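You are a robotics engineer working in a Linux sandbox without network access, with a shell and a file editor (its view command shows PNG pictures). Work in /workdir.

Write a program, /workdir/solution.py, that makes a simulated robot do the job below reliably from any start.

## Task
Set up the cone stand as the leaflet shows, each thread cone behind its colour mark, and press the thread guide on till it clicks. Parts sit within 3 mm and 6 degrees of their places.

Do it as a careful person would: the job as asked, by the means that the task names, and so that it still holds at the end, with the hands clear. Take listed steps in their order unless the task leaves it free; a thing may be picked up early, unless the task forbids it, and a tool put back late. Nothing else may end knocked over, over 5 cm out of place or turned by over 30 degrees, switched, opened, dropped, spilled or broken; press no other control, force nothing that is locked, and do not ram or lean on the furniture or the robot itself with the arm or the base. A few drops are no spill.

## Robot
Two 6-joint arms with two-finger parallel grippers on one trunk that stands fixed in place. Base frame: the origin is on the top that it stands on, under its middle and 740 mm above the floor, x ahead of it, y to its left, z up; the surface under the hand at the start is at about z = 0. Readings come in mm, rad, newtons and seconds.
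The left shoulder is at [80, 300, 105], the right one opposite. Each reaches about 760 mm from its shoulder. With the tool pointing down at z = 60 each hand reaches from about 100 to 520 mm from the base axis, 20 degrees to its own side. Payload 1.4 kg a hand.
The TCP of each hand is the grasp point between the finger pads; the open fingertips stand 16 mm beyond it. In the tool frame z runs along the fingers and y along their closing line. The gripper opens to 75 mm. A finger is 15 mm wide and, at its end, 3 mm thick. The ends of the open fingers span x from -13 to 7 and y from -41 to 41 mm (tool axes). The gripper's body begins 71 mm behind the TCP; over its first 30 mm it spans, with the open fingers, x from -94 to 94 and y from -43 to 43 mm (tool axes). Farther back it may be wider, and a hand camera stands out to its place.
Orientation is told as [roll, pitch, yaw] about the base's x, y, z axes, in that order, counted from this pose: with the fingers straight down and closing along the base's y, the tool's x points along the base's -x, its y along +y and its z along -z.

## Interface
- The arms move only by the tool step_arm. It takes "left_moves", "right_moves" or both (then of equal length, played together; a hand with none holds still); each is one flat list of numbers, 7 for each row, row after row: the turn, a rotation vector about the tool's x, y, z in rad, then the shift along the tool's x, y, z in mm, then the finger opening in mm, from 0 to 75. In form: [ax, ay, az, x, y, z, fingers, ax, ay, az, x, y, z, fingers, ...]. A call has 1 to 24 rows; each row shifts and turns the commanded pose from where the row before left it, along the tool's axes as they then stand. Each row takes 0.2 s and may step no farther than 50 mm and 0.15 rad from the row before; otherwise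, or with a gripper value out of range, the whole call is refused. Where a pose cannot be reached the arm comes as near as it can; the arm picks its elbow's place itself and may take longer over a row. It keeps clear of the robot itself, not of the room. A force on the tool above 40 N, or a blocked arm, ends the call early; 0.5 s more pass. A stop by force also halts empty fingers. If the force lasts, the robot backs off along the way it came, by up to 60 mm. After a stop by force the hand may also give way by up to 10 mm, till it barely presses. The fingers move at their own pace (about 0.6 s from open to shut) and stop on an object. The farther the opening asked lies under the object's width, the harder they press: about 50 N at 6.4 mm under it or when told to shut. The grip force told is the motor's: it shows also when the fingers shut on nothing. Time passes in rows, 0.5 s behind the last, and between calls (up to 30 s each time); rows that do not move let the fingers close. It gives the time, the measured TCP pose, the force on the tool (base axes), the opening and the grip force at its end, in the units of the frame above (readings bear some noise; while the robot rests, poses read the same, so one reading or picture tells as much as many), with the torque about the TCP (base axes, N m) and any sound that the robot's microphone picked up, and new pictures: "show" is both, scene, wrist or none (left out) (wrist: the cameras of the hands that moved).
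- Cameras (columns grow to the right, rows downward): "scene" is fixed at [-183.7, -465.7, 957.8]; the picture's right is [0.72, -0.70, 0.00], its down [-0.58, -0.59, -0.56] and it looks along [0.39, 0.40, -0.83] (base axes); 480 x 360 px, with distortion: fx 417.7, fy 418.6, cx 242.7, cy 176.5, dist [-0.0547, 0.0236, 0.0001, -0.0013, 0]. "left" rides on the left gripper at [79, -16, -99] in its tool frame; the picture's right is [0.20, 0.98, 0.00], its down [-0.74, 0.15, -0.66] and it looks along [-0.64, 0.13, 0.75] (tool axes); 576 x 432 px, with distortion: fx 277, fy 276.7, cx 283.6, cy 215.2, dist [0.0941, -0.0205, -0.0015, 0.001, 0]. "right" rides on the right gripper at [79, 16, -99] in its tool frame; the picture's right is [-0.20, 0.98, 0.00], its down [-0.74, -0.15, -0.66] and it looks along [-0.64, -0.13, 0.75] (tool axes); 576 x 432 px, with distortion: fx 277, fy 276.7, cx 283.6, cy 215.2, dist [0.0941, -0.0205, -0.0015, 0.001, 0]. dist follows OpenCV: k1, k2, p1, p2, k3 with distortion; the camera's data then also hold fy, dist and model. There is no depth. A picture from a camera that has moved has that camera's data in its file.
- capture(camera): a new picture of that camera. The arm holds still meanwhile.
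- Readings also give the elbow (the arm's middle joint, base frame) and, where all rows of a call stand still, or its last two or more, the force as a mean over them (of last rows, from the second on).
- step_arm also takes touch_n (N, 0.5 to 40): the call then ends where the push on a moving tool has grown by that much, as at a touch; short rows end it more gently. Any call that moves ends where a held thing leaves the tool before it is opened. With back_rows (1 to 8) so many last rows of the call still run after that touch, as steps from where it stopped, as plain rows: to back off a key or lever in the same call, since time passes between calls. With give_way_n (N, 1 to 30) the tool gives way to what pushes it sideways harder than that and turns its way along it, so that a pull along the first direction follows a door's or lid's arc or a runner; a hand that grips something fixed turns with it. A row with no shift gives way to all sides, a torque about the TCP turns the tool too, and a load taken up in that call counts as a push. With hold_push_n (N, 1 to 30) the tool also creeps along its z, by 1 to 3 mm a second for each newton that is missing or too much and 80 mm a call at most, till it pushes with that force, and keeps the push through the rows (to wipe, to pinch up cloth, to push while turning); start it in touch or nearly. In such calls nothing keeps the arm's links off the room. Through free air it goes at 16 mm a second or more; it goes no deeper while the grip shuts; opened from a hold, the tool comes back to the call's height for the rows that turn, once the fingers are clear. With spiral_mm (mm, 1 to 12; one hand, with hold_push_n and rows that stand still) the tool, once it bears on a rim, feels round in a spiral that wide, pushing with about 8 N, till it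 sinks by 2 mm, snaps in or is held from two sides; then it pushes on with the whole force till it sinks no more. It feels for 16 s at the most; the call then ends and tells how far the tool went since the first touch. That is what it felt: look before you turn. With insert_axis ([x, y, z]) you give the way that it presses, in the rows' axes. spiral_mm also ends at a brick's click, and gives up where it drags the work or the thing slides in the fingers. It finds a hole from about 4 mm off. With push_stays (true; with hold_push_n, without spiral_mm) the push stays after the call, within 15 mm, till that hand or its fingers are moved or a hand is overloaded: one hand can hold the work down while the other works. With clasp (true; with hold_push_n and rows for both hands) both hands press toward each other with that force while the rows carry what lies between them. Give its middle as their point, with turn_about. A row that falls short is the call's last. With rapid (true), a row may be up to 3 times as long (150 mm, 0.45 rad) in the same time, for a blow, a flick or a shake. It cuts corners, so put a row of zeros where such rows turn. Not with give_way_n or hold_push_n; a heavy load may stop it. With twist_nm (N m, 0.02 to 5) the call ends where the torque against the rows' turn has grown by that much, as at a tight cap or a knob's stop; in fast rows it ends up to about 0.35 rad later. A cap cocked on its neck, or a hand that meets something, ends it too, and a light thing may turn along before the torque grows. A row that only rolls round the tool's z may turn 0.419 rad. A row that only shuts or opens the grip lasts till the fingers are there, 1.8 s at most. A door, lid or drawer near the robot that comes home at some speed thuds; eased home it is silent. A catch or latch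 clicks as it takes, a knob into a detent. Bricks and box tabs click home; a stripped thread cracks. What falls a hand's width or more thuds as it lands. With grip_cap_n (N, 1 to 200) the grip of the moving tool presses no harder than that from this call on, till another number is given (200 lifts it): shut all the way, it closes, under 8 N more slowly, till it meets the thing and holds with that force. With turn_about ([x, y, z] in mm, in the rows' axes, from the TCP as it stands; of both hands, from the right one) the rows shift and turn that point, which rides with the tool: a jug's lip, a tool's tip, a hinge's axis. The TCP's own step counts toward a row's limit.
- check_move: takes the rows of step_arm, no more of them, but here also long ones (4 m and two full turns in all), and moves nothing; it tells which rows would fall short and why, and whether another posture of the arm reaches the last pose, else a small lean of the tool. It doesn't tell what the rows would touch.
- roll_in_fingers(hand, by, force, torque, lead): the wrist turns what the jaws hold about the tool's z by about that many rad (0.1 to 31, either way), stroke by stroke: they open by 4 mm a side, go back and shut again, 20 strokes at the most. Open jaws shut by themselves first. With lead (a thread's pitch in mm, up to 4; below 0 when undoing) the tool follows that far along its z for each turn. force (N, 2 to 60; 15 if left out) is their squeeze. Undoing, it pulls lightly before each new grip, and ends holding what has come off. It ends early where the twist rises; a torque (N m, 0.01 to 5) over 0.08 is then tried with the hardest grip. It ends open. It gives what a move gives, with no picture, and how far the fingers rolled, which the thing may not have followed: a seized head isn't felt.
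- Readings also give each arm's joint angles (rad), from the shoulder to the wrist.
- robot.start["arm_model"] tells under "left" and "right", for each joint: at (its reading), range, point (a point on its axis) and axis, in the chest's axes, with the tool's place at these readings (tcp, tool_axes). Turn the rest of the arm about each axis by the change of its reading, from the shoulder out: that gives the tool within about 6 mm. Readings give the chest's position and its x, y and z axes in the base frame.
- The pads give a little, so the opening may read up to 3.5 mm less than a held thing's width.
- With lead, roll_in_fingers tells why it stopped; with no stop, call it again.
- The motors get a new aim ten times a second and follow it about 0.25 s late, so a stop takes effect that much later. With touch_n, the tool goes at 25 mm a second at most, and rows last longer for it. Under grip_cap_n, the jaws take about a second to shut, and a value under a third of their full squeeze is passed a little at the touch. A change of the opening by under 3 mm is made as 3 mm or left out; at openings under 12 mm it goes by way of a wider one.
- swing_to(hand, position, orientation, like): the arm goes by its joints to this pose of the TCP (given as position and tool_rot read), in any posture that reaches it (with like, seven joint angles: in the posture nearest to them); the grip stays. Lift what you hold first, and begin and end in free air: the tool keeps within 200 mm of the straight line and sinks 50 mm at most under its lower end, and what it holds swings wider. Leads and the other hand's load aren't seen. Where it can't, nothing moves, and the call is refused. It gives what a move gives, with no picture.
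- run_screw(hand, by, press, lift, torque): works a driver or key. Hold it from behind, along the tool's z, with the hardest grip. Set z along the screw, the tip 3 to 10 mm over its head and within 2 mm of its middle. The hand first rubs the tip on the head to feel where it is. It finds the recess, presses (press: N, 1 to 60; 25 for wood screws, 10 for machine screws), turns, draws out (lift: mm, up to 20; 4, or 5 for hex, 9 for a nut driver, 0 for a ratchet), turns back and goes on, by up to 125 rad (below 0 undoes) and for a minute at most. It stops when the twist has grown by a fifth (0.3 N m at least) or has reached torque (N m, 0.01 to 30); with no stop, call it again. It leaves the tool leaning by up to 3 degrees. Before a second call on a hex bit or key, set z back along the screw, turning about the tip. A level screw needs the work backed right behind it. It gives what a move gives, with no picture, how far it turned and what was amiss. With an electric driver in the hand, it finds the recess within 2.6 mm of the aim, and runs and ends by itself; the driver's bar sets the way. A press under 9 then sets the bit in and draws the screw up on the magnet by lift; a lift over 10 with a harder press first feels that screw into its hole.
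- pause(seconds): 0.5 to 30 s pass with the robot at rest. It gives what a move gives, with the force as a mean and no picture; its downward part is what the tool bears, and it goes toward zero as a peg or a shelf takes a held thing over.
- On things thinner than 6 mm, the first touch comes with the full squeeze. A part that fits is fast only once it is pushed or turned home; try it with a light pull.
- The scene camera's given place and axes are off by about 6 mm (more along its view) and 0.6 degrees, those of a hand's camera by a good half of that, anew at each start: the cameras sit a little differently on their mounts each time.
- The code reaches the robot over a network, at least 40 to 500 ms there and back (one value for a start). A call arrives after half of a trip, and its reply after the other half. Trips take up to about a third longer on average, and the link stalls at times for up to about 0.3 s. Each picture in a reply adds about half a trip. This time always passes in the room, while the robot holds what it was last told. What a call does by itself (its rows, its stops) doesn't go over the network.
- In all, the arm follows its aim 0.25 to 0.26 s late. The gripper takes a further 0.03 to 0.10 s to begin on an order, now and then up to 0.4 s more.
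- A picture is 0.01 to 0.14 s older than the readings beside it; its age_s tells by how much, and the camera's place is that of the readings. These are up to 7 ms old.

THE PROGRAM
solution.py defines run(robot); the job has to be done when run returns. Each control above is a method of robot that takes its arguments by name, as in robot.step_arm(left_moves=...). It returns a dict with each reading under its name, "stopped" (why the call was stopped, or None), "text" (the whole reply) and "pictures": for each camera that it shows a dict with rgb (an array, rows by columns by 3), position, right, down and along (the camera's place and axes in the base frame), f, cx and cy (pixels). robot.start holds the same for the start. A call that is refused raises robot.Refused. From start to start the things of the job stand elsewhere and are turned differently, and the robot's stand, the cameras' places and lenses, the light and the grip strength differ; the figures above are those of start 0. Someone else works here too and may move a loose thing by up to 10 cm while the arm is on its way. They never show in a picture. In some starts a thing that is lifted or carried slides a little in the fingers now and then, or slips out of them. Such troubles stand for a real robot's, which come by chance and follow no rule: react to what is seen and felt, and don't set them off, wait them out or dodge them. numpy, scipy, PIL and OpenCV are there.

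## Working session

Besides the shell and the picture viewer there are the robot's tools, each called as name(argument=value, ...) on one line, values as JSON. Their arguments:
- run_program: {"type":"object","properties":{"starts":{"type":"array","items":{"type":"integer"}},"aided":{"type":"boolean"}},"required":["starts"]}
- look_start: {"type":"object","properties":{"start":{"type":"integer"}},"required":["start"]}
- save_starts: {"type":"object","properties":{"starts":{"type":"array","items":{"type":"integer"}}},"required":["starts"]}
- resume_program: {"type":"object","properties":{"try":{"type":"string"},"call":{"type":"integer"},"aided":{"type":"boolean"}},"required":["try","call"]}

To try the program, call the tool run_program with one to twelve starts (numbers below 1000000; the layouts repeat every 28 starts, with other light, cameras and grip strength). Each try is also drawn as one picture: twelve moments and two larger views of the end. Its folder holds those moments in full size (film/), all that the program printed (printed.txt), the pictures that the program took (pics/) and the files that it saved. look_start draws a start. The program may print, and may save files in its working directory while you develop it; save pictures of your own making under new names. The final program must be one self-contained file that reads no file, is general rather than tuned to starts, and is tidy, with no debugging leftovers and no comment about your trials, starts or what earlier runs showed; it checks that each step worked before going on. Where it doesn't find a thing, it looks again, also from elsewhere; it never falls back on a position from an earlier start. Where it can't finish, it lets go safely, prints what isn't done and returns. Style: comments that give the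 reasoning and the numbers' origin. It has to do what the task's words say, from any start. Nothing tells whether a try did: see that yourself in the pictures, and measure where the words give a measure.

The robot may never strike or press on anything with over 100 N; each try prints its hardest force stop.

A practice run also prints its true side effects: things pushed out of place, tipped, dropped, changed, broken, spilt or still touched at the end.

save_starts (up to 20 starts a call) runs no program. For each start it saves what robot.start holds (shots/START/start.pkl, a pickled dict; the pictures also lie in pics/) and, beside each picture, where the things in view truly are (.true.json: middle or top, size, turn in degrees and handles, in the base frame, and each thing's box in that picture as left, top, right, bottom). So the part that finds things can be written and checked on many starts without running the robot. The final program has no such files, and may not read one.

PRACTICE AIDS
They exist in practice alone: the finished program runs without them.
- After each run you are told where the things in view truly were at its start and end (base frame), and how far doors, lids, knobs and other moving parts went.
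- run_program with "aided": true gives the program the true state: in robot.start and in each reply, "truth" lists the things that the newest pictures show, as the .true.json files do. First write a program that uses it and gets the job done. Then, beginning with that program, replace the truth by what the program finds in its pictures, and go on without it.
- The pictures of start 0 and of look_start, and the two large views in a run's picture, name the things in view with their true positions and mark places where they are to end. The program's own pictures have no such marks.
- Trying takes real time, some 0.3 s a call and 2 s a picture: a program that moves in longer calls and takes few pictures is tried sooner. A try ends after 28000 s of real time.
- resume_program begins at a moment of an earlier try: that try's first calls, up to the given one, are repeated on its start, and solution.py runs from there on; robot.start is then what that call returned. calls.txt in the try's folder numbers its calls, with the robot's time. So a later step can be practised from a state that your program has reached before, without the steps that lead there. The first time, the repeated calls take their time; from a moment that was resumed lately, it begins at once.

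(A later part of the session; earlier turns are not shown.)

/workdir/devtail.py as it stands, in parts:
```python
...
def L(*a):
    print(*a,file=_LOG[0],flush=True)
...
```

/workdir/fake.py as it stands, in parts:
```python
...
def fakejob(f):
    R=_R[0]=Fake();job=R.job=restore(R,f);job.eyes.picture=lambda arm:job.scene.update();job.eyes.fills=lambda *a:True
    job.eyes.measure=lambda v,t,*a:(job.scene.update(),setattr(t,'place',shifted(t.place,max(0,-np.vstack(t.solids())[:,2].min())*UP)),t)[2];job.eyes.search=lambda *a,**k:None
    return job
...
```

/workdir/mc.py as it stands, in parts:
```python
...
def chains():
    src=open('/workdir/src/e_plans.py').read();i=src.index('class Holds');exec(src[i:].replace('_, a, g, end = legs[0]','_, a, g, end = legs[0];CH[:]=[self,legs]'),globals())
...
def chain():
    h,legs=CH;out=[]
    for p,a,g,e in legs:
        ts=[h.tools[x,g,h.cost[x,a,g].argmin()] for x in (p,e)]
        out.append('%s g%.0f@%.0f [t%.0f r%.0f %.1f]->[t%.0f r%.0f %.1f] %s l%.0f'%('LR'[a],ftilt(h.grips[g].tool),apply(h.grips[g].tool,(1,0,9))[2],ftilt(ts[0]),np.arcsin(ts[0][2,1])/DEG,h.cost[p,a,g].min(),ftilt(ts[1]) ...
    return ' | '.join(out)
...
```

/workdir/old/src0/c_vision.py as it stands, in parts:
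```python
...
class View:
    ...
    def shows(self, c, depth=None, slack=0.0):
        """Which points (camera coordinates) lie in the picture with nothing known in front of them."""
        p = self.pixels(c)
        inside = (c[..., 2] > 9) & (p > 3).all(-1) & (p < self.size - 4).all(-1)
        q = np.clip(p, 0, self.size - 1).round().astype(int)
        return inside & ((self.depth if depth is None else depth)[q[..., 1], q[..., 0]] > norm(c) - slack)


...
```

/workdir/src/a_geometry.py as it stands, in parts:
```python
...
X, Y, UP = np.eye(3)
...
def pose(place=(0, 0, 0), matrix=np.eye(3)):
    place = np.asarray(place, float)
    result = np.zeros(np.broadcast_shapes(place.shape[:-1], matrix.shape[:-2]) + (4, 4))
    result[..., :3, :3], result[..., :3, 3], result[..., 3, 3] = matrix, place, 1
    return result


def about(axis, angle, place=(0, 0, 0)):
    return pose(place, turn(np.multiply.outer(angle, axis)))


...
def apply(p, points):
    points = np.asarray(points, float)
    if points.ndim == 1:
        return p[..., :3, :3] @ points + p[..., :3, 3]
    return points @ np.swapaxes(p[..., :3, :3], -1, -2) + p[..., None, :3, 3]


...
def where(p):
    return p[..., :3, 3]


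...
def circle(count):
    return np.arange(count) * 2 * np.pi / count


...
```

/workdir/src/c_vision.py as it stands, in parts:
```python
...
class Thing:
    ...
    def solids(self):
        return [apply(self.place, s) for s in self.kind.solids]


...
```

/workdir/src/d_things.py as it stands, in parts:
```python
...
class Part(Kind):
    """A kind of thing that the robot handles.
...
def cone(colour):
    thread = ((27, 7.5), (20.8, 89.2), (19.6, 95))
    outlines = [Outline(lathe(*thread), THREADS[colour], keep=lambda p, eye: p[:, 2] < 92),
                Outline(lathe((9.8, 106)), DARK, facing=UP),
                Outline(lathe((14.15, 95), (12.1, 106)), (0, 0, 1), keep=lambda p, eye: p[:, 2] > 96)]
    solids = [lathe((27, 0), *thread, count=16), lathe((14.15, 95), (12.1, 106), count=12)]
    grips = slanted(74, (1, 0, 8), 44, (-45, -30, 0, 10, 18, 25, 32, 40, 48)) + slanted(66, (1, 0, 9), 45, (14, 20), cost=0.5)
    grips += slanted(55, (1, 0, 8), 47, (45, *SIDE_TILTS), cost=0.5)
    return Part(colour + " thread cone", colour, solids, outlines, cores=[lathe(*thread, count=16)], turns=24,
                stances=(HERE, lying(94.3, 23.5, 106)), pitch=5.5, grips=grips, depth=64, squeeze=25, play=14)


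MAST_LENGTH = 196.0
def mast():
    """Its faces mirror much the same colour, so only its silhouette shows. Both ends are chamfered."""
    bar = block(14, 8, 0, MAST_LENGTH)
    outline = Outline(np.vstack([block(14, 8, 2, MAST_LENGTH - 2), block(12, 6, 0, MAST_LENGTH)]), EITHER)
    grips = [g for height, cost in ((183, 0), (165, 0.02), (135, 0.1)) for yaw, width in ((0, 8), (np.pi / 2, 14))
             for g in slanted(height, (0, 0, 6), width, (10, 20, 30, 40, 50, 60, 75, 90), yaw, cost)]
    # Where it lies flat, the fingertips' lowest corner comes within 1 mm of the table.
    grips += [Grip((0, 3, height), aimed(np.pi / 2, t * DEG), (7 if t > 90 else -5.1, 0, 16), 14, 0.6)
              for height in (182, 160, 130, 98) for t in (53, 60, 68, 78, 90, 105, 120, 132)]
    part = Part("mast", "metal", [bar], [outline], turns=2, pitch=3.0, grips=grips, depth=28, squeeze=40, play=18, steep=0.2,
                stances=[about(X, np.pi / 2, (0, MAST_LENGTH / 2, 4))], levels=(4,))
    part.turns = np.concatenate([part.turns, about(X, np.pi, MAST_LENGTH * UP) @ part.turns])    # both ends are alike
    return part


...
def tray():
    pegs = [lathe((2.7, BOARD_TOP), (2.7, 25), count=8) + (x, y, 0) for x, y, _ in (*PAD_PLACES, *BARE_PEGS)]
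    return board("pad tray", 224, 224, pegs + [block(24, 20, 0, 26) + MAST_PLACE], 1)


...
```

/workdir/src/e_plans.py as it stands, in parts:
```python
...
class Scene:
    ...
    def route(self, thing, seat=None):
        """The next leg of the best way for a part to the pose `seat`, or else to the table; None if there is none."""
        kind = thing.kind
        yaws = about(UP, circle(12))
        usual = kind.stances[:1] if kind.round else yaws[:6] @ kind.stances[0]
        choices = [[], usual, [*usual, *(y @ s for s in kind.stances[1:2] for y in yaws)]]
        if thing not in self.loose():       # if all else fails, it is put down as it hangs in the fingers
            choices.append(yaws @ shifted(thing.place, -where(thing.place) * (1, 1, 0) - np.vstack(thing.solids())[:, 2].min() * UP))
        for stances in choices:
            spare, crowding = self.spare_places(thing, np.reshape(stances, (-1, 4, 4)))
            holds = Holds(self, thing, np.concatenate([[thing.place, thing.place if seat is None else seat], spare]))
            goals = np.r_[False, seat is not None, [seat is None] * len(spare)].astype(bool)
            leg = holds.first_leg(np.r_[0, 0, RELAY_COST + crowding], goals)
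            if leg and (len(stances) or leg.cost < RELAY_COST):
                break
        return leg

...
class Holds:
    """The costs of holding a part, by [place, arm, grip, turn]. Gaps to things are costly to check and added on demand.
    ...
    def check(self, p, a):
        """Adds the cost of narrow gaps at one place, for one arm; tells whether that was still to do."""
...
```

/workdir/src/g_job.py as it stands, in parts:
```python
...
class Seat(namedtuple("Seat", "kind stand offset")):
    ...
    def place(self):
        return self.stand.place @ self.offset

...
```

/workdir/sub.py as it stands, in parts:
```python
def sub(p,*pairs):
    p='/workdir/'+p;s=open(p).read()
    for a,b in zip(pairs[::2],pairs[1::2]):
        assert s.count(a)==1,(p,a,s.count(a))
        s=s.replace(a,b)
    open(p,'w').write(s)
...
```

View /workdir/v/a.png

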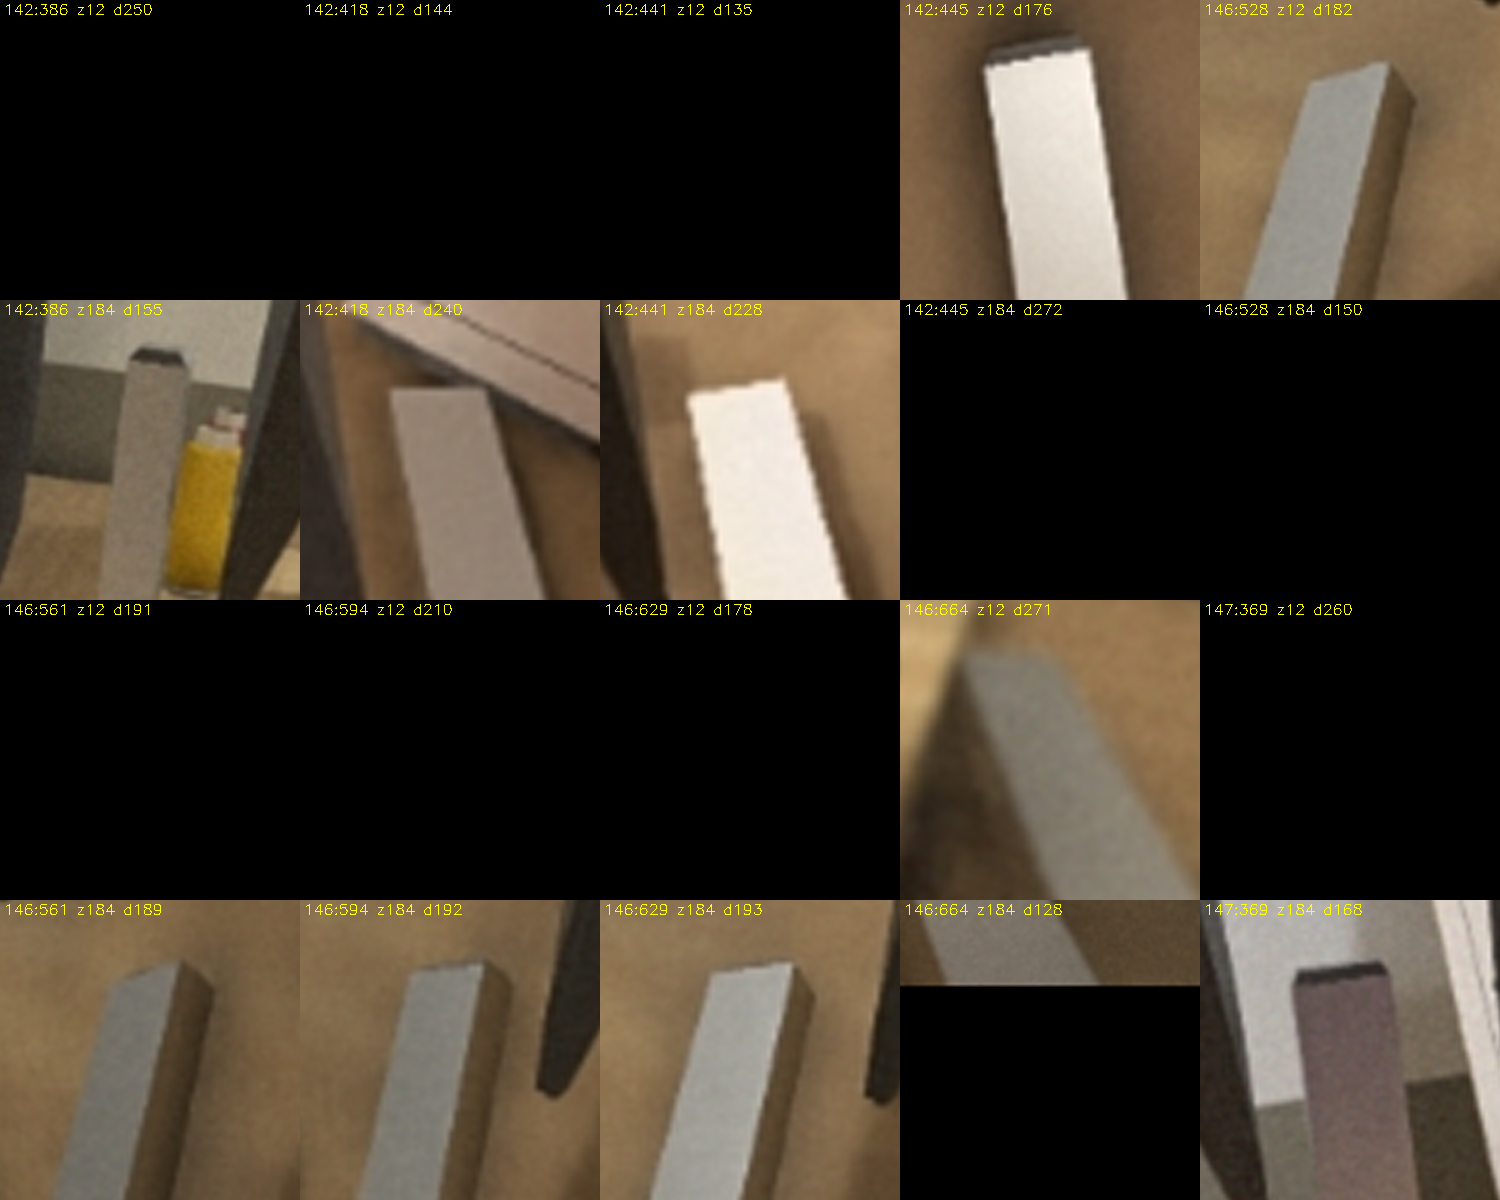

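```bash
cd /workdir && cat fake.py mc.py; cat lib.py | head -20; cat setexp.py
```

```text
# runs the job's logic on a perfect robot, from a snapshot
exec(open("/workdir/lib.py").read())
exec(open('/workdir/devtail.py').read())
_LOG[0]=sys.stdout;_CFG.update(dir='/workdir/v/ov',nodump=1)
class Fake(Replayer):
    def __init__(s): s.n=0;s.start=None;s.rows=0
    def step_arm(s,**k):
        s.n+=1;r=dict(stopped=None,clock=s.rows*.2)
        for a in s.job.arms:
            p,w=a.reading,a.width
            for row in np.reshape(k.get(a.side+'_moves',[]),(-1,7)): p=nudged(p,row[:6]);w=row[6];s.rows+=1
            if 'grip_cap_n' in k and a.side+'_moves' in k: w=s.want
            elif a.load: w=a.width
            r.update({a.side+'_position':where(p),a.side+'_tool_rot':Rotation.from_matrix((p@inverse(DOWNWARD))[:3,:3]).as_euler('xyz'),a.side+'_opening':w,a.side+'_gripper_force':20.*bool(a.load),a.side+'_force':[0,0,0]})
        return r
def fakejob(f):
    R=_R[0]=Fake();job=R.job=restore(R,f);job.eyes.picture=lambda arm:job.scene.update();job.eyes.fills=lambda *a:True
    job.eyes.measure=lambda v,t,*a:(job.scene.update(),setattr(t,'place',shifted(t.place,max(0,-np.vstack(t.solids())[:,2].min())*UP)),t)[2];job.eyes.search=lambda *a,**k:None
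    return job
_pick=Job.pick
def pick(self,arm,thing,grip,tool): _R[0].want=thing.kind.shut or grip.width;_pick(self,arm,thing,grip,tool)
Job.pick=pick
Arm.press=lambda self,done:setattr(self,'heard','snap')
_L=L
def L(*a):
    if not ' '.join(map(str,a[:2])).startswith(('  appr','  sink','  grip','  watcher True')): _L(*a)
if __name__=='__main__' and sys.argv[0]=='fake.py':
  for run in sys.argv[1:]:
    f=min(glob.glob('/workdir/runs/%s*/snap/*.pkl'%run),key=lambda f:int(f.split('/')[-1][:-4]));job=fakejob(f);L(run)
    for k in range(4):
        try: job.work();job.leave();break
        except Trouble as t: L('!!',t)
    L(job.report())
import sys
ARGS=sys.argv[1:];sys.argv=['x']
exec(open('fake.py').read())
def snaps(d): return sorted(glob.glob(d+'/snap/*.pkl'),key=lambda f:int(f.split('/')[-1][:-4]))
def stage(d,name):
    out=[]
    for f in snaps(d):
        s=pickle.load(open(f,'rb'))
        if any(a['load'] is not None for a in s['arms']): continue
        n=sum(x[2] is not None for x in s['things']);k={'pad':(0,4),'holder':(4,8),'cone':(8,12),'mast':(12,13),'guide':(13,14)}[name]
        if k[0]<=n<k[1]: out.append(f)
    return out
def scatter(rs,name,stance,dirs,wide=90):
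  while 1:
    fs=stage(dirs[rs.integers(len(dirs))],name)
    if not fs: continue
    f=fs[rs.integers(len(fs))];job=fakejob(f);sc=job.scene;seats=job.open_seats()
    pairs=[(t,s) for s in seats for t in sc.of(s.kind) if t.seat is None]
    if not pairs: continue
    t,seat=pairs[rs.integers(len(pairs))];u=rs.uniform()
    for k in range(30):
        p=(where(t.place)*u+where(seat.place)*(1-u)+rs.normal(size=3)*wide)*(1,1,0)
        st=t.kind.stances[stance] if stance<len(t.kind.stances) else about(X,np.pi,42*UP)
        place=shifted(about(UP,rs.uniform(0,6.3))@st,p)
        if -30<p[0]<650 and Obstacles(sc.fixtures([t])+sc.walls).gap([apply(place,s)[None] for s in t.kind.solids])[0]>0:
            t.place=place;return f,job,t,seat
DIRS=sorted(glob.glob('/workdir/runs/024_*'))
if ARGS and ARGS[0]=='route':
    name,stance,n=ARGS[1],int(ARGS[2]),int(ARGS[3]);rs=np.random.default_rng(1);bad=[];costs=[];t0=time.time()
    for k in range(n):
        f,job,t,seat=scatter(rs,name,stance,DIRS);leg=job.scene.route(t,seat.place)
        if leg: costs.append(leg.cost)
        else:
            h=Holds(job.scene,t,np.array([t.place,seat.place]));r=np.isfinite(h.cost[0]).sum();h.check(0,0);h.check(0,1)
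            near=min(((Obstacles(x.solids()).gap([s[None] for s in t.solids()])[0],x.kind.name) for x in job.scene.things if x is not t))
            bad.append('%s %s ax%.0f reach %d clear %d near %.0f %s'%(f.split('start')[1].replace('/snap','')[:-4],apply(t.place,t.kind.middle)[:2].round(),np.arctan2(*t.place[1::-1,2 if stance or name=='mast' else 0])/DEG,r,np.isfinite(h.cost[0]).sum(),*near))
    L(name,stance,'no route',len(bad),'of',n,'costs',np.percentile(costs,(25,50,75,95)).round(),'%.1fs each'%((time.time()-t0)/n))
    for b in bad[:int(ARGS[4]) if ARGS[4:] else 12]: L('   ',b)
def chains():
    src=open('/workdir/src/e_plans.py').read();i=src.index('class Holds');exec(src[i:].replace('_, a, g, end = legs[0]','_, a, g, end = legs[0];CH[:]=[self,legs]'),globals())
CH=[]
def ftilt(t): return np.arctan2(-t[2,0],-t[2,2])/DEG
def chain():
    h,legs=CH;out=[]
    for p,a,g,e in legs:
        ts=[h.tools[x,g,h.cost[x,a,g].argmin()] for x in (p,e)]
        out.append('%s g%.0f@%.0f [t%.0f r%.0f %.1f]->[t%.0f r%.0f %.1f] %s l%.0f'%('LR'[a],ftilt(h.grips[g].tool),apply(h.grips[g].tool,(1,0,9))[2],ftilt(ts[0]),np.arcsin(ts[0][2,1])/DEG,h.cost[p,a,g].min(),ftilt(ts[1]),np.arcsin(ts[1][2,1])/DEG,h.cost[e,a,g].min(),apply(h.places[e],h.kind.middle)[:2].round(),lean_of(h.places[e])/DEG))
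    return ' | '.join(out)
if ARGS and ARGS[0]=='chain':
    chains();name,stance,n=ARGS[1],int(ARGS[2]),int(ARGS[3]);rs=np.random.default_rng(1)
    for k in range(n):
        f,job,t,seat=scatter(rs,name,stance,DIRS);leg=job.scene.route(t,seat.place)
        L(apply(t.place,t.kind.middle)[:2].round(),'ax%.0f'%(np.arctan2(*t.place[1::-1,2])/DEG),leg and chain())
import glob,pickle,json,sys,time
for _f in sorted(glob.glob('/workdir/src/*.py')): exec(compile(open(_f).read(),_f,'exec'))
np.set_printoptions(suppress=True,precision=2,linewidth=180)
import json,sys
d={"resume":[sys.argv[1],int(sys.argv[2])],"draw":1}
for a in sys.argv[3:]:
    if a.endswith('.py'): d['code']=open('/workdir/'+a).read()
    else: k,v=a.split('=');d[k]=int(v)
json.dump(d,open('/workdir/devcfg.json','w'))
```

```bash
cd /workdir && export OMP_NUM_THREADS=1 && (python3 mc.py route cone 1 60 14 > /tmp/a.txt &  python3 mc.py route holder 1 60 14 > /tmp/b.txt; wait; cat /tmp/a.txt /tmp/b.txt; python3 mc.py chain cone 1 10 > /tmp/a.txt &  python3 mc.py route mast 0 50 14 > /tmp/b.txt; wait; cat /tmp/a.txt /tmp/b.txt)
```

```text
cone 1 no route 0 of 60 costs [ 7.  9. 10. 24.] 1.0s each
holder 1 no route 0 of 60 costs [11. 11. 12. 20.] 1.8s each
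[ 139. -235.] ax-61 R g-75@55 [t19 r15 1.2]->[t-75 r-0 25.9] [ 255. -298.] l0
[ 121. -378.] ax58 R g-105@55 [t-11 r-15 0.6]->[t-11 r0 0.4] [  95. -422.] l94 | R g60@54 [t-34 r0 1.3]->[t60 r0 2.0] [110. 180.] l0 | R g18@73 [t18 r0 0.0]->[t18 r0 0.0] [ 207. -179.] l0
[286. -81.] ax132 R g105@55 [t11 r0 0.4]->[t11 r0 0.2] [ 320. -121.] l94 | L g-45@73 [t49 r0 1.3]->[t-45 r0 1.8] [110. 120.] l0 | R g18@73 [t18 r0 0.0]->[t18 r0 0.0] [ 207. -179.] l0
[ 166. -206.] ax113 L g-45@73 [t49 r0 1.2]->[t-45 r0 1.8] [110.  60.] l0 | R g18@73 [t18 r0 0.0]->[t18 r0 0.0] [ 269. -222.] l0
[  84. -431.] ax-157 R g60@54 [t-34 r0 1.2]->[t60 r0 2.0] [110. 180.] l0 | R g18@73 [t18 r0 0.0]->[t18 r-0 0.0] [ 207. -179.] l0
[ 196. -413.] ax-116 R g60@54 [t-34 r15 9.2]->[t60 r0 2.0] [140. 120.] l0 | R g18@73 [t18 r0 0.0]->[t18 r-0 0.0] [190. -71.] l0
[ 158. -383.] ax-14 R g60@54 [t-34 r0 1.7]->[t60 r0 2.0] [140.   0.] l0 | R g18@73 [t18 r0 0.0]->[t18 r-0 0.0] [ 255. -298.] l0
[ 343. -647.] ax8 R g90@55 [t-4 r-15 2.0]->[t-4 r0 0.3] [ 110. -122.] l94 | L g-45@73 [t49 r0 1.2]->[t-45 r0 1.8] [140.  90.] l0 | R g18@73 [t18 r0 0.0]->[t18 r0 0.0] [ 304. -101.] l0
[169.  22.] ax-141 R g-60@54 [t34 r0 0.4]->[t-60 r0 3.7] [ 110. -150.] l0 | L g25@73 [t25 r0 0.0]->[t25 r-0 0.0] [ 303. -100.] l0
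[ 346. -361.] ax-161 R g-60@54 [t34 r15 0.5]->[t-60 r0 3.8] [110. -90.] l0 | R g25@73 [t25 r0 0.0]->[t25 r-0 0.2] [ 220. -255.] l0
mast 0 no route 4 of 50 costs [ 5.  5.  9. 12.] 0.5s each
    0/518 [ 272. -117.] ax113 reach 66 clear 27 near 1 base
    0/518 [ 88. 123.] ax-172 reach 108 clear 29 near 14 pad tray
    0/518 [269. 101.] ax156 reach 59 clear 16 near 9 base
    0/518 [ 321. -144.] ax-75 reach 62 clear 46 near 5 guide rest
```

```bash
cd /workdir && cat > top.py <<'E'
# top-down map of snapshots: python3 top.py RUN:N ...
import sys
A=sys.argv[1:];sys.argv=['x']
exec(open('fake.py').read())
COL={'yellow':(0,220,220),'green':(0,160,0),'red':(0,0,220),'blue':(220,60,0),'dark':(60,60,60),'pale':(200,200,200),'timber':(120,170,210),'metal':(180,0,180)}
def draw(sc,tag=''):
    im=np.full((700,1200,3),255,np.uint8);P=lambda p:np.c_[500-p[:,1],660-p[:,0]].round().astype(np.int32)
    for t in sorted(sc.things,key=lambda t:np.vstack(t.solids())[:,2].max()*(t.kind.name!='base')):
        for s in t.solids(): cv2.fillPoly(im,[cv2.convexHull(P(s))],COL[t.kind.look]);cv2.polylines(im,[cv2.convexHull(P(s))],True,(0,0,0))
    for a in sc.arms: cv2.circle(im,tuple(map(int,P(a.chain.foot[None])[0])),55,(0,0,0))
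    cv2.putText(im,tag,(5,20),0,.7,(0,0,0));return im
if A:
    ims=[]
    for a in A:
        r,n=a.split(':');ims.append(draw(fakejob(glob.glob('runs/%s*/snap/%s.pkl'%(r,n))[0]).scene,a))
    ims+=[ims[0]*0]*(len(ims)%2)
    cv2.imwrite('v/a.png',cv2.resize(np.vstack([np.hstack(ims[k:k+2]) for k in range(0,len(ims),2)]),None,fx=.66,fy=.66,interpolation=cv2.INTER_AREA))
E
ls runs/026_start1{43,44,46,47,50}/snap | tr '\n' ' '; python3 top.py 026_start140:413 026_start146:470 026_start143:395 026_start144:267 026_start147:427 026_start150:332
```

```text
runs/026_start143/snap: 105.pkl 146.pkl 182.pkl 228.pkl 250.pkl 286.pkl 305.pkl 368.pkl 395.pkl 71.pkl  runs/026_start144/snap: 123.pkl 160.pkl 179.pkl 189.pkl 197.pkl 226.pkl 250.pkl 267.pkl 54.pkl 87.pkl  runs/026_start146/snap: 254.pkl 288.pkl 432.pkl 470.pkl 484.pkl 522.pkl 554.pkl 587.pkl 60.pkl 622.pkl 660.pkl 701.pkl 736.pkl 770.pkl 802.pkl 836.pkl 96.pkl  runs/026_start147/snap: 100.pkl 138.pkl 158.pkl 199.pkl 232.pkl 269.pkl 293.pkl 331.pkl 363.pkl 427.pkl 543.pkl 564.pkl 64.pkl  runs/026_start150/snap: 138.pkl 173.pkl 216.pkl 261.pkl 293.pkl 332.pkl 346.pkl 66.pkl 98.pkl 
```

View /workdir/v/a.png

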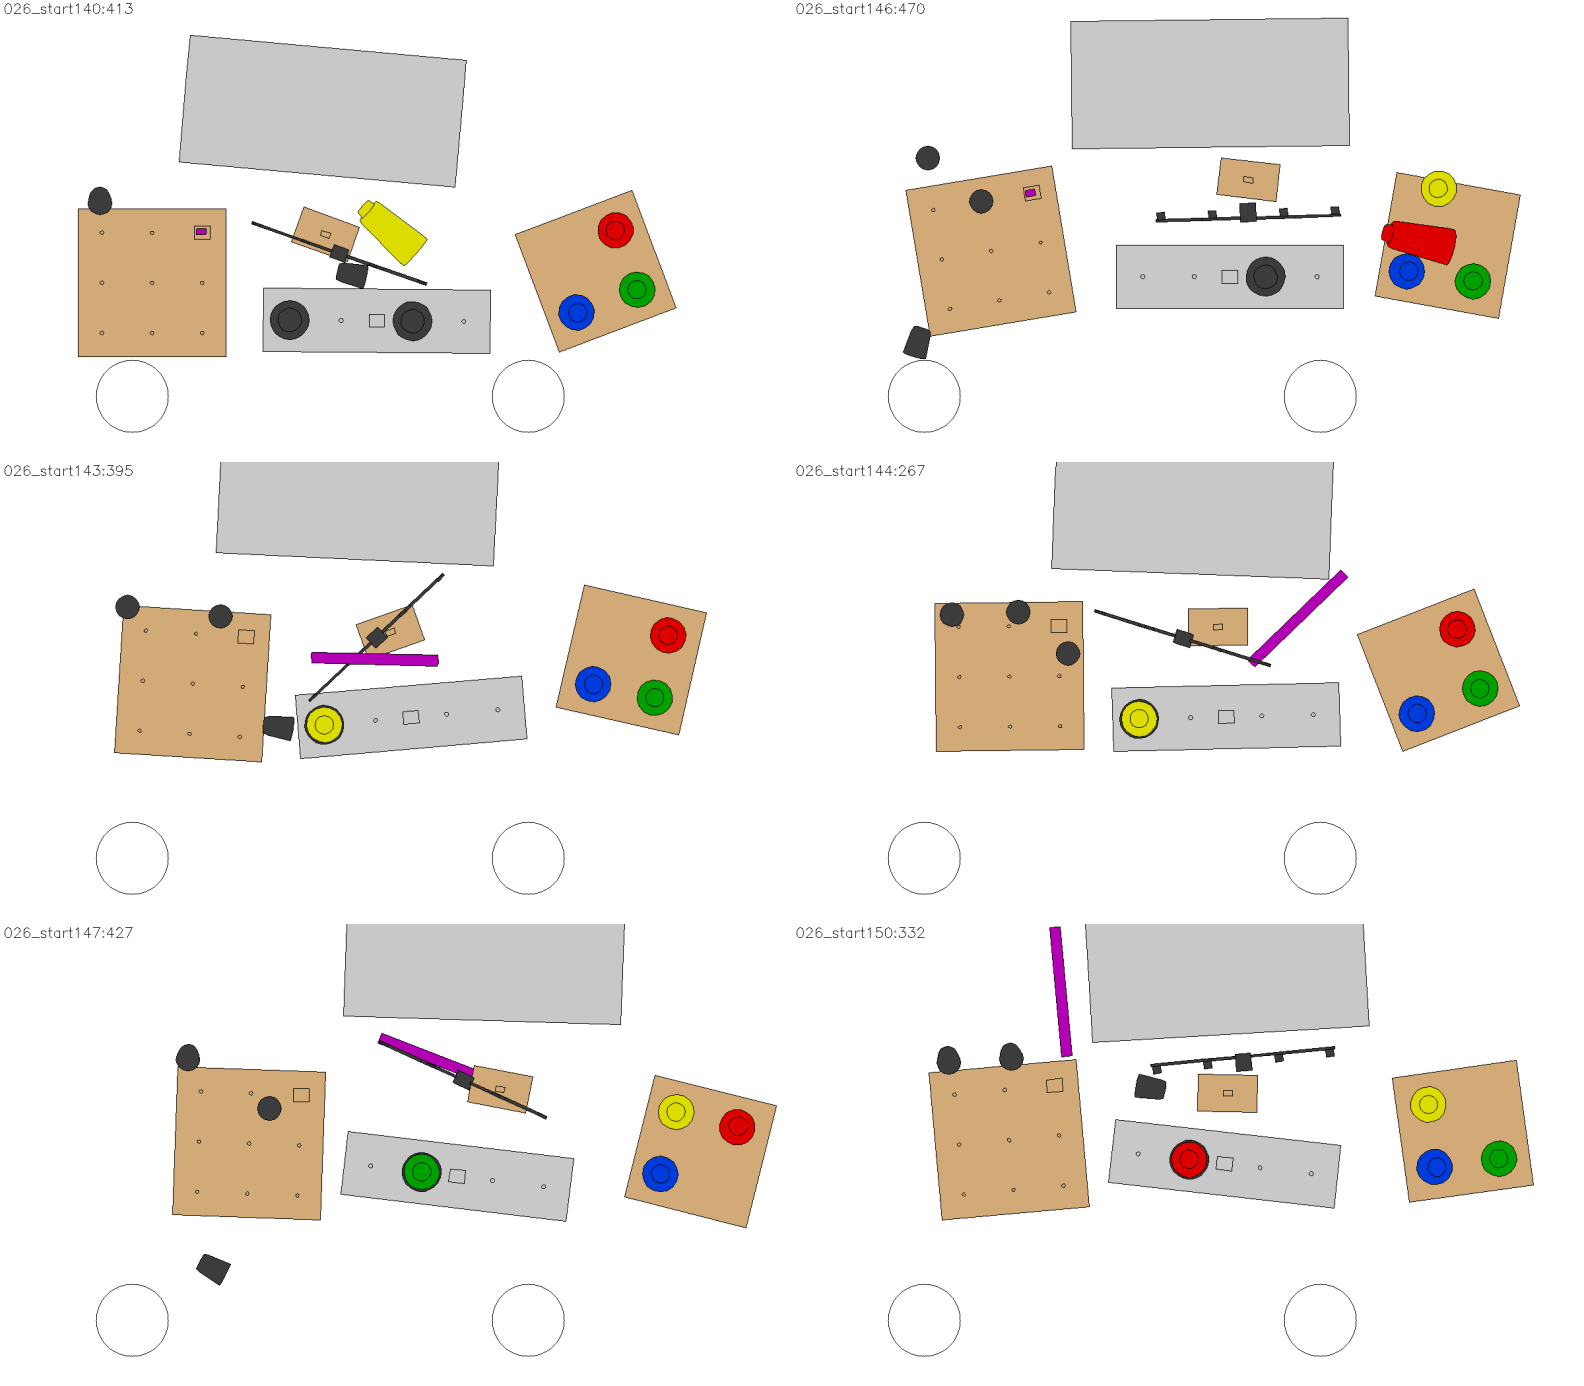

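```bash
cd /workdir && python3 calls.py 026_start146 527 533 | cut -c1-170; echo; python3 calls.py 026_start146 560 566 | cut -c1-170; echo;  python3 calls.py 026_start146 594 600 | cut -c1-170; echo; python3 calls.py 026_start142 418 430 | cut -c1-170; python3 top.py 026_start146:522 026_start146:554; cat calls.py
```

```text
527 l 22r 263.5mm [177.4  63.5  63.6] [  36.  -12. -169.] F [0.8, -2.0, 0.6] w 31.9 0.0  
529 l 9r 27.4mm [171.4  46.7  42.5] [  35.  -12. -169.] F [-0.9, 2.8, -0.8] w 31.9 0.1  
530 l 5r 13.6mm [172.8  37.9  32. ] [  35.  -12. -169.] F [0.4, 0.1, 0.7] w 31.9 0.1  
531 l 3r 7.0mm [172.   37.6  29.4] [  35.  -12. -169.] F [0.0, 0.6, 0.7] w 31.9 0.1 stopped in row 3 (left hand): the force on the tool changed  
532 l 2r 5.5mm [172.5  38.3  29.1] [  35.  -12. -169.] F [0.1, 0.3, -0.5] w 31.9 0.0 stopped in row 2 (left hand): the force on the tool changed  
533 l 3r 0.0mm [172.6  38.4  29.2] [  35.  -12. -169.] F [-0.5, -0.1, 0.1] w 31.9 0.1  

560 l 6r 47.1mm [162.1  72.5  57.3] [  43.    0. -160.] F [-0.6, 0.5, 1.1] w 31.9 0.0  
562 l 9r 29.2mm [169.3  50.7  37.4] [  43.    0. -161.] F [0.2, -2.3, 0.0] w 31.9 0.0  
563 l 5r 13.8mm [172.9  42.2  30.4] [  44.    0. -161.] F [-0.9, 2.0, 1.7] w 31.9 0.1  
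564 l 3r 8.2mm [173.5  40.8  30.2] [  44.   -0. -161.] F [0.2, -0.5, 0.7] w 31.9 0.1 stopped in row 3 (left hand): the force on the tool changed  
565 l 3r 7.9mm [174.4  40.7  30.4] [  44.    0. -160.] F [-0.5, -0.1, 0.1] w 31.9 0.0 stopped in row 3 (left hand): the force on the tool changed  
566 l 3r 0.0mm [174.1  40.7  30.4] [  44.    0. -161.] F [0.5, -0.1, -1.0] w 31.9 0.1  

595 l 10r 28.5mm [185.   55.5  45.3] [  37.   10. -154.] F [0.5, 0.0, 1.1] w 31.9 0.1  
596 l 5r 14.6mm [189.4  49.7  31.9] [  37.    9. -154.] F [0.9, 2.3, 0.9] w 31.9 0.1  
597 l 3r 7.3mm [193.9  46.9  30. ] [  38.    9. -154.] F [-2.1, 1.3, 3.1] w 31.9 0.0  
598 l 2r 4.9mm [194.2  47.3  30. ] [  37.   10. -154.] F [-1.1, 0.2, -0.4] w 31.9 0.1 stopped in row 2 (left hand): the force on the tool changed  
599 l 2r 5.0mm [194.8  46.1  30.2] [  37.    9. -154.] F [-2.0, 1.2, 3.2] w 31.9 0.0  
600 l 3r 0.0mm [194.9  46.1  30.2] [  37.    9. -154.] F [-2.6, 1.7, 1.6] w 31.9 0.1  

419 r 11r 32.0mm [424.1   3.5  50.2] [-12. -17.  49.] F [4.6, 3.0, 1.0] w 33.5 0.0  
420 r 5r 15.6mm [426.8   3.7  34.9] [-12. -17.  50.] F [0.2, -0.7, 0.1] w 33.5 0.0  
421 r 3r 7.8mm [428.4   4.1  27.5] [-12. -17.  50.] F [1.3, 0.0, 0.2] w 33.5 0.0  
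422 r 2r 4.1mm [428.6   3.9  26.1] [-12. -17.  50.] F [-2.8, -1.3, 0.8] w 33.5 0.2  
423 r 2r 2.9mm [428.9   3.8  25.7] [-11. -16.  49.] F [-3.2, -2.0, 0.9] w 33.5 0.3  
424 r 2r 2.4mm [429.    3.5  26.1] [-11. -16.  49.] F [0.5, 2.6, 3.9] w 33.5 0.1  
425 r 2r 2.7mm [428.8   3.5  25.9] [-11. -17.  49.] F [-0.9, 0.6, 5.7] w 33.5 0.2  
426 r 2r 2.7mm [428.9   3.4  25.6] [-11. -17.  49.] F [-4.8, -2.0, 3.6] w 33.5 0.6  
427 r 1r 2.5mm [428.9   3.7  25.3] [-12. -17.  50.] F [-4.3, -2.4, 4.9] w 33.5 0.0  
428 r 1r 2.2mm [429.2   3.6  25. ] [-11. -16.  50.] F [-5.4, -1.5, 6.9] w 33.5 0.3  
429 r 3r 0.0mm [438.9   9.2  25.1] [-13. -19.  50.] F [-2.0, -0.7, 4.0] w 13.3 35.0  
430 r 3r 0.0mm [439.1   9.2  25.1] [-13. -19.  50.] F [-1.6, -0.5, 4.8] w 13.3 35.3  
# calls.py RUN FROM TO : the moves between two calls
import pickle,sys,glob,numpy as np
np.set_printoptions(suppress=True,precision=1,linewidth=200)
f=open(glob.glob('/workdir/runs/'+sys.argv[1]+'/calls.pkl')[0],'rb')
try:
    while 1:
        n,m,k,d=pickle.load(f)
        if int(sys.argv[2])<=n<=int(sys.argv[3]) and m=='step_arm':
            h='left' if 'left_moves' in k else 'right';r=np.reshape(k[h+'_moves'],(-1,7))
            print(n,h[0],'%dr'%len(r),'%.1fmm'%np.linalg.norm(r[:,3:6].sum(0)),np.array(d[h+'_position']),np.degrees(d[h+'_tool_rot']).round(0),'F',d[h+'_force'],'w',d[h+'_opening'],d[h+'_gripper_force'],(d['stopped'] or '')[:60],d.get('heard',''))
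except EOFError: pass
```

```bash
cd /workdir && cat sub.py && python3 - <<'E'
exec(open('sub.py').read())
sub('d_things.py','''    """Its faces mirror much the same colour, so only its silhouette shows. Both ends are chamfered."""''','''    """Its faces mirror much the same colour, so only its silhouette shows. Both ends are chamfered and look alike,
    but the guide clicks only on the one that was uppermost in the tray."""''',
'for height in (182, 160, 130, 98) for t in','for height in (184, 160, 130, 98, 66, 36, 12) for t in',
'''    part = Part("mast", "metal", [bar], [outline], turns=2, pitch=3.0, grips=grips, depth=28, squeeze=40, play=18, steep=0.2,
                stances=[about(X, np.pi / 2, (0, MAST_LENGTH / 2, 4))], levels=(4,))
    part.turns = np.concatenate([part.turns, about(X, np.pi, MAST_LENGTH * UP) @ part.turns])    # both ends are alike
    return part
''','''    return Part("mast", "metal", [bar], [outline], turns=2, pitch=3.0, grips=grips, depth=28, squeeze=40, play=18, steep=0.2,
                stances=[about(X, np.pi / 2, (0, MAST_LENGTH / 2, 4))], levels=(4,))
''','depth=64, squeeze=25, play=14','depth=64, squeeze=40, play=14')
sub('e_plans.py','else yaws[:6] @ kind.stances[0]','else yaws @ kind.stances[0]')
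E
cat > /tmp/why.py <<'E'
import sys
A=sys.argv[1:];sys.argv=['x']
exec(open('mc.py').read());chains()
for a in A:
    r,n,name=a.split(':');job=fakejob(glob.glob('runs/%s*/snap/%s.pkl'%(r,n))[0]);sc=job.scene
    t=[t for t in sc.things if name in t.kind.name and t.seat is None][0];seat=sc.stand.place@pose((0,0,12) if name=='mast' else (54,0,20))
    for flip in range(1+(name=='mast')):
        if flip: t.place=t.place@about(X,np.pi,196*UP)
        h=Holds(sc,t,np.array([t.place,seat]));r=np.isfinite(h.cost[0]).sum((1,2));h.check(0,0);h.check(0,1);t0=time.time();leg=sc.route(t,seat)
        L(a,where(t.place).round(),apply(t.place,100*UP).round(),'reach',r,'clear',np.isfinite(h.cost[0]).sum((1,2)),leg and chain(),'%.1fs'%(time.time()-t0))
E
OMP_NUM_THREADS=1 python3 /tmp/why.py 026_start144:267:mast 026_start150:332:mast 026_start143:395:mast 026_start146:522:mast 026_start146:470:red 026_start140:413:yellow
```

```text
def sub(p,*pairs):
    p='/workdir/'+p;s=open(p).read()
    for a,b in zip(pairs[::2],pairs[1::2]):
        assert s.count(a)==1,(p,a,s.count(a))
        s=s.replace(a,b)
    open(p,'w').write(s)
def cut(p,a,b,new):
    p='/workdir/'+p;s=open(p).read();i=s.index(a);j=s.index(b,i+1) if b else len(s)
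    open(p,'w').write(s[:i]+new+s[j:])
026_start144:267:mast [ 355. -195.    8.] [ 425. -267.    8.] reach [0 3] clear [0 1] None 0.5s
026_start144:267:mast [ 491. -336.    7.] [ 422. -264.    8.] reach [0 3] clear [0 1] None 0.4s
026_start150:332:mast [460.  84.   8.] [560.  93.   7.] reach [0 1] clear [0 0] None 0.4s
026_start150:332:mast [655. 102.   7.] [556.  93.   7.] reach [0 1] clear [0 0] None 0.4s
026_start143:395:mast [ 360. -163.    8.] [362. -65.  32.] reach [15 10] clear [0 0] None 0.6s
026_start143:395:mast [364.  28.  54.] [362. -69.  31.] reach [15 10] clear [0 0] None 0.5s
026_start146:522:mast [163.  23.   4.] [256.  57.   3.] reach [35  0] clear [8 0] L g105@186 [t15 r34 8.5]->[t15 r-0 1.2] [110.  90.] l90 | R g132@130 [t42 r-0 1.3]->[t-48 r0 2.7] [ 241. -162.] l0 0.2s
026_start146:522:mast [347.  90.   3.] [253.  56.   3.] reach [35  0] clear [8 0] L g105@186 [t15 r34 8.5]->[t15 r-0 1.2] [110.  90.] l90 | R g132@130 [t42 r-0 1.3]->[t-48 r0 2.7] [ 241. -162.] l0 0.2s
026_start146:470:red [ 286. -498.   36.] [ 307. -402.   16.] reach [ 0 45] clear [0 0] None 0.9s
026_start140:413:yellow [ 278. -129.   30.] [344. -54.  22.] reach [44 22] clear [15  9] L g-60@54 [t35 r15 1.1]->[t-60 r0 5.1] [440. 330.] l0 | L g25@73 [t25 r0 0.0]->[t25 r-0 0.1] [ 174. -124.] l0 1.1sTraceback (most recent call last):
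  File "<stdin>", line 2, in <module>
  File "<string>", line 2, in sub
FileNotFoundError: [Errno 2] No such file or directory: '/workdir/d_things.py'
```

```bash
cd /workdir && python3 - <<'E'
exec(open('sub.py').read())
sub('src/d_things.py','''    """Its faces mirror much the same colour, so only its silhouette shows. Both ends are chamfered."""''','''    """Its faces mirror much the same colour, so only its silhouette shows. Both ends are chamfered and look alike,
    but the guide clicks only on the one that was uppermost in the tray."""''',
'for height in (182, 160, 130, 98) for t in','for height in (184, 160, 130, 98, 66, 36, 12) for t in',
'''    part = Part("mast", "metal", [bar], [outline], turns=2, pitch=3.0, grips=grips, depth=28, squeeze=40, play=18, steep=0.2,
                stances=[about(X, np.pi / 2, (0, MAST_LENGTH / 2, 4))], levels=(4,))
    part.turns = np.concatenate([part.turns, about(X, np.pi, MAST_LENGTH * UP) @ part.turns])    # both ends are alike
    return part
''','''    return Part("mast", "metal", [bar], [outline], turns=2, pitch=3.0, grips=grips, depth=28, squeeze=40, play=18, steep=0.2,
                stances=[about(X, np.pi / 2, (0, MAST_LENGTH / 2, 4))], levels=(4,))
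''','depth=64, squeeze=25, play=14','depth=64, squeeze=40, play=14')
sub('src/e_plans.py','else yaws[:6] @ kind.stances[0]','else yaws @ kind.stances[0]')
E
sed -i "s/'reach',r,/'roll %.0f'%(np.arcsin(t.place[2,0])\/DEG),'reach',r,/" /tmp/why.py; OMP_NUM_THREADS=1 python3 /tmp/why.py 026_start144:267:mast 026_start150:332:mast 026_start143:395:mast 026_start146:522:mast 026_start142:415:mast
```

```text
026_start144:267:mast [ 355. -195.    8.] [ 425. -267.    8.] roll -41 reach [2 3] clear [0 1] None 1.1s
026_start144:267:mast [ 491. -336.    7.] [ 422. -264.    8.] roll -41 reach [0 0] clear [0 0] None 0.8s
026_start150:332:mast [460.  84.   8.] [560.  93.   7.] roll 34 reach [0 6] clear [0 0] None 1.0s
026_start150:332:mast [655. 102.   7.] [556.  93.   7.] roll 34 reach [0 0] clear [0 0] None 0.6s
026_start143:395:mast [ 360. -163.    8.] [362. -65.  32.] roll 28 reach [15  9] clear [0 0] None 0.8s
026_start143:395:mast [364.  28.  54.] [362. -69.  31.] roll 28 reach [0 6] clear [0 1] R g68@63 [t-37 r-28 11.3]->[t68 r0 3.7] [ 274. -122.] l0 0.4s
026_start146:522:mast [163.  23.   4.] [256.  57.   3.] roll -34 reach [35  0] clear [9 0] L g90@6 [t-0 r-34 8.4]->[t-0 r-0 1.4] [110.  90.] l90 | R g60@96 [t-30 r-0 2.3]->[t60 r-0 2.9] [ 241. -162.] l0 2.0s
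026_start146:522:mast [347.  90.   3.] [253.  56.   3.] roll -34 reach [22  0] clear [8 0] L g105@188 [t15 r34 8.5]->[t15 r-0 1.2] [110. -90.] l90 | R g60@96 [t-30 r-0 2.0]->[t60 r-0 2.9] [ 241. -162.] l0 0.8s
026_start142:415:mast [356. -86.   9.] [425. -13.   6.] roll -10 reach [43 20] clear [13  7] R g105@134 [t14 r-10 1.4]->[t15 r-0 1.4] [ 170. -330.] l90 | R g53@97 [t-37 r-0 1.6]->[t53 r-0 2.0] [ 284. -183.] l0 3.5s
026_start142:415:mast [491.  56.   4.] [422. -16.   7.] roll -10 reach [50  0] clear [29  0] L g68@63 [t-21 r10 1.4]->[t68 r-0 5.8] [ 284. -183.] l0 0.5s
```

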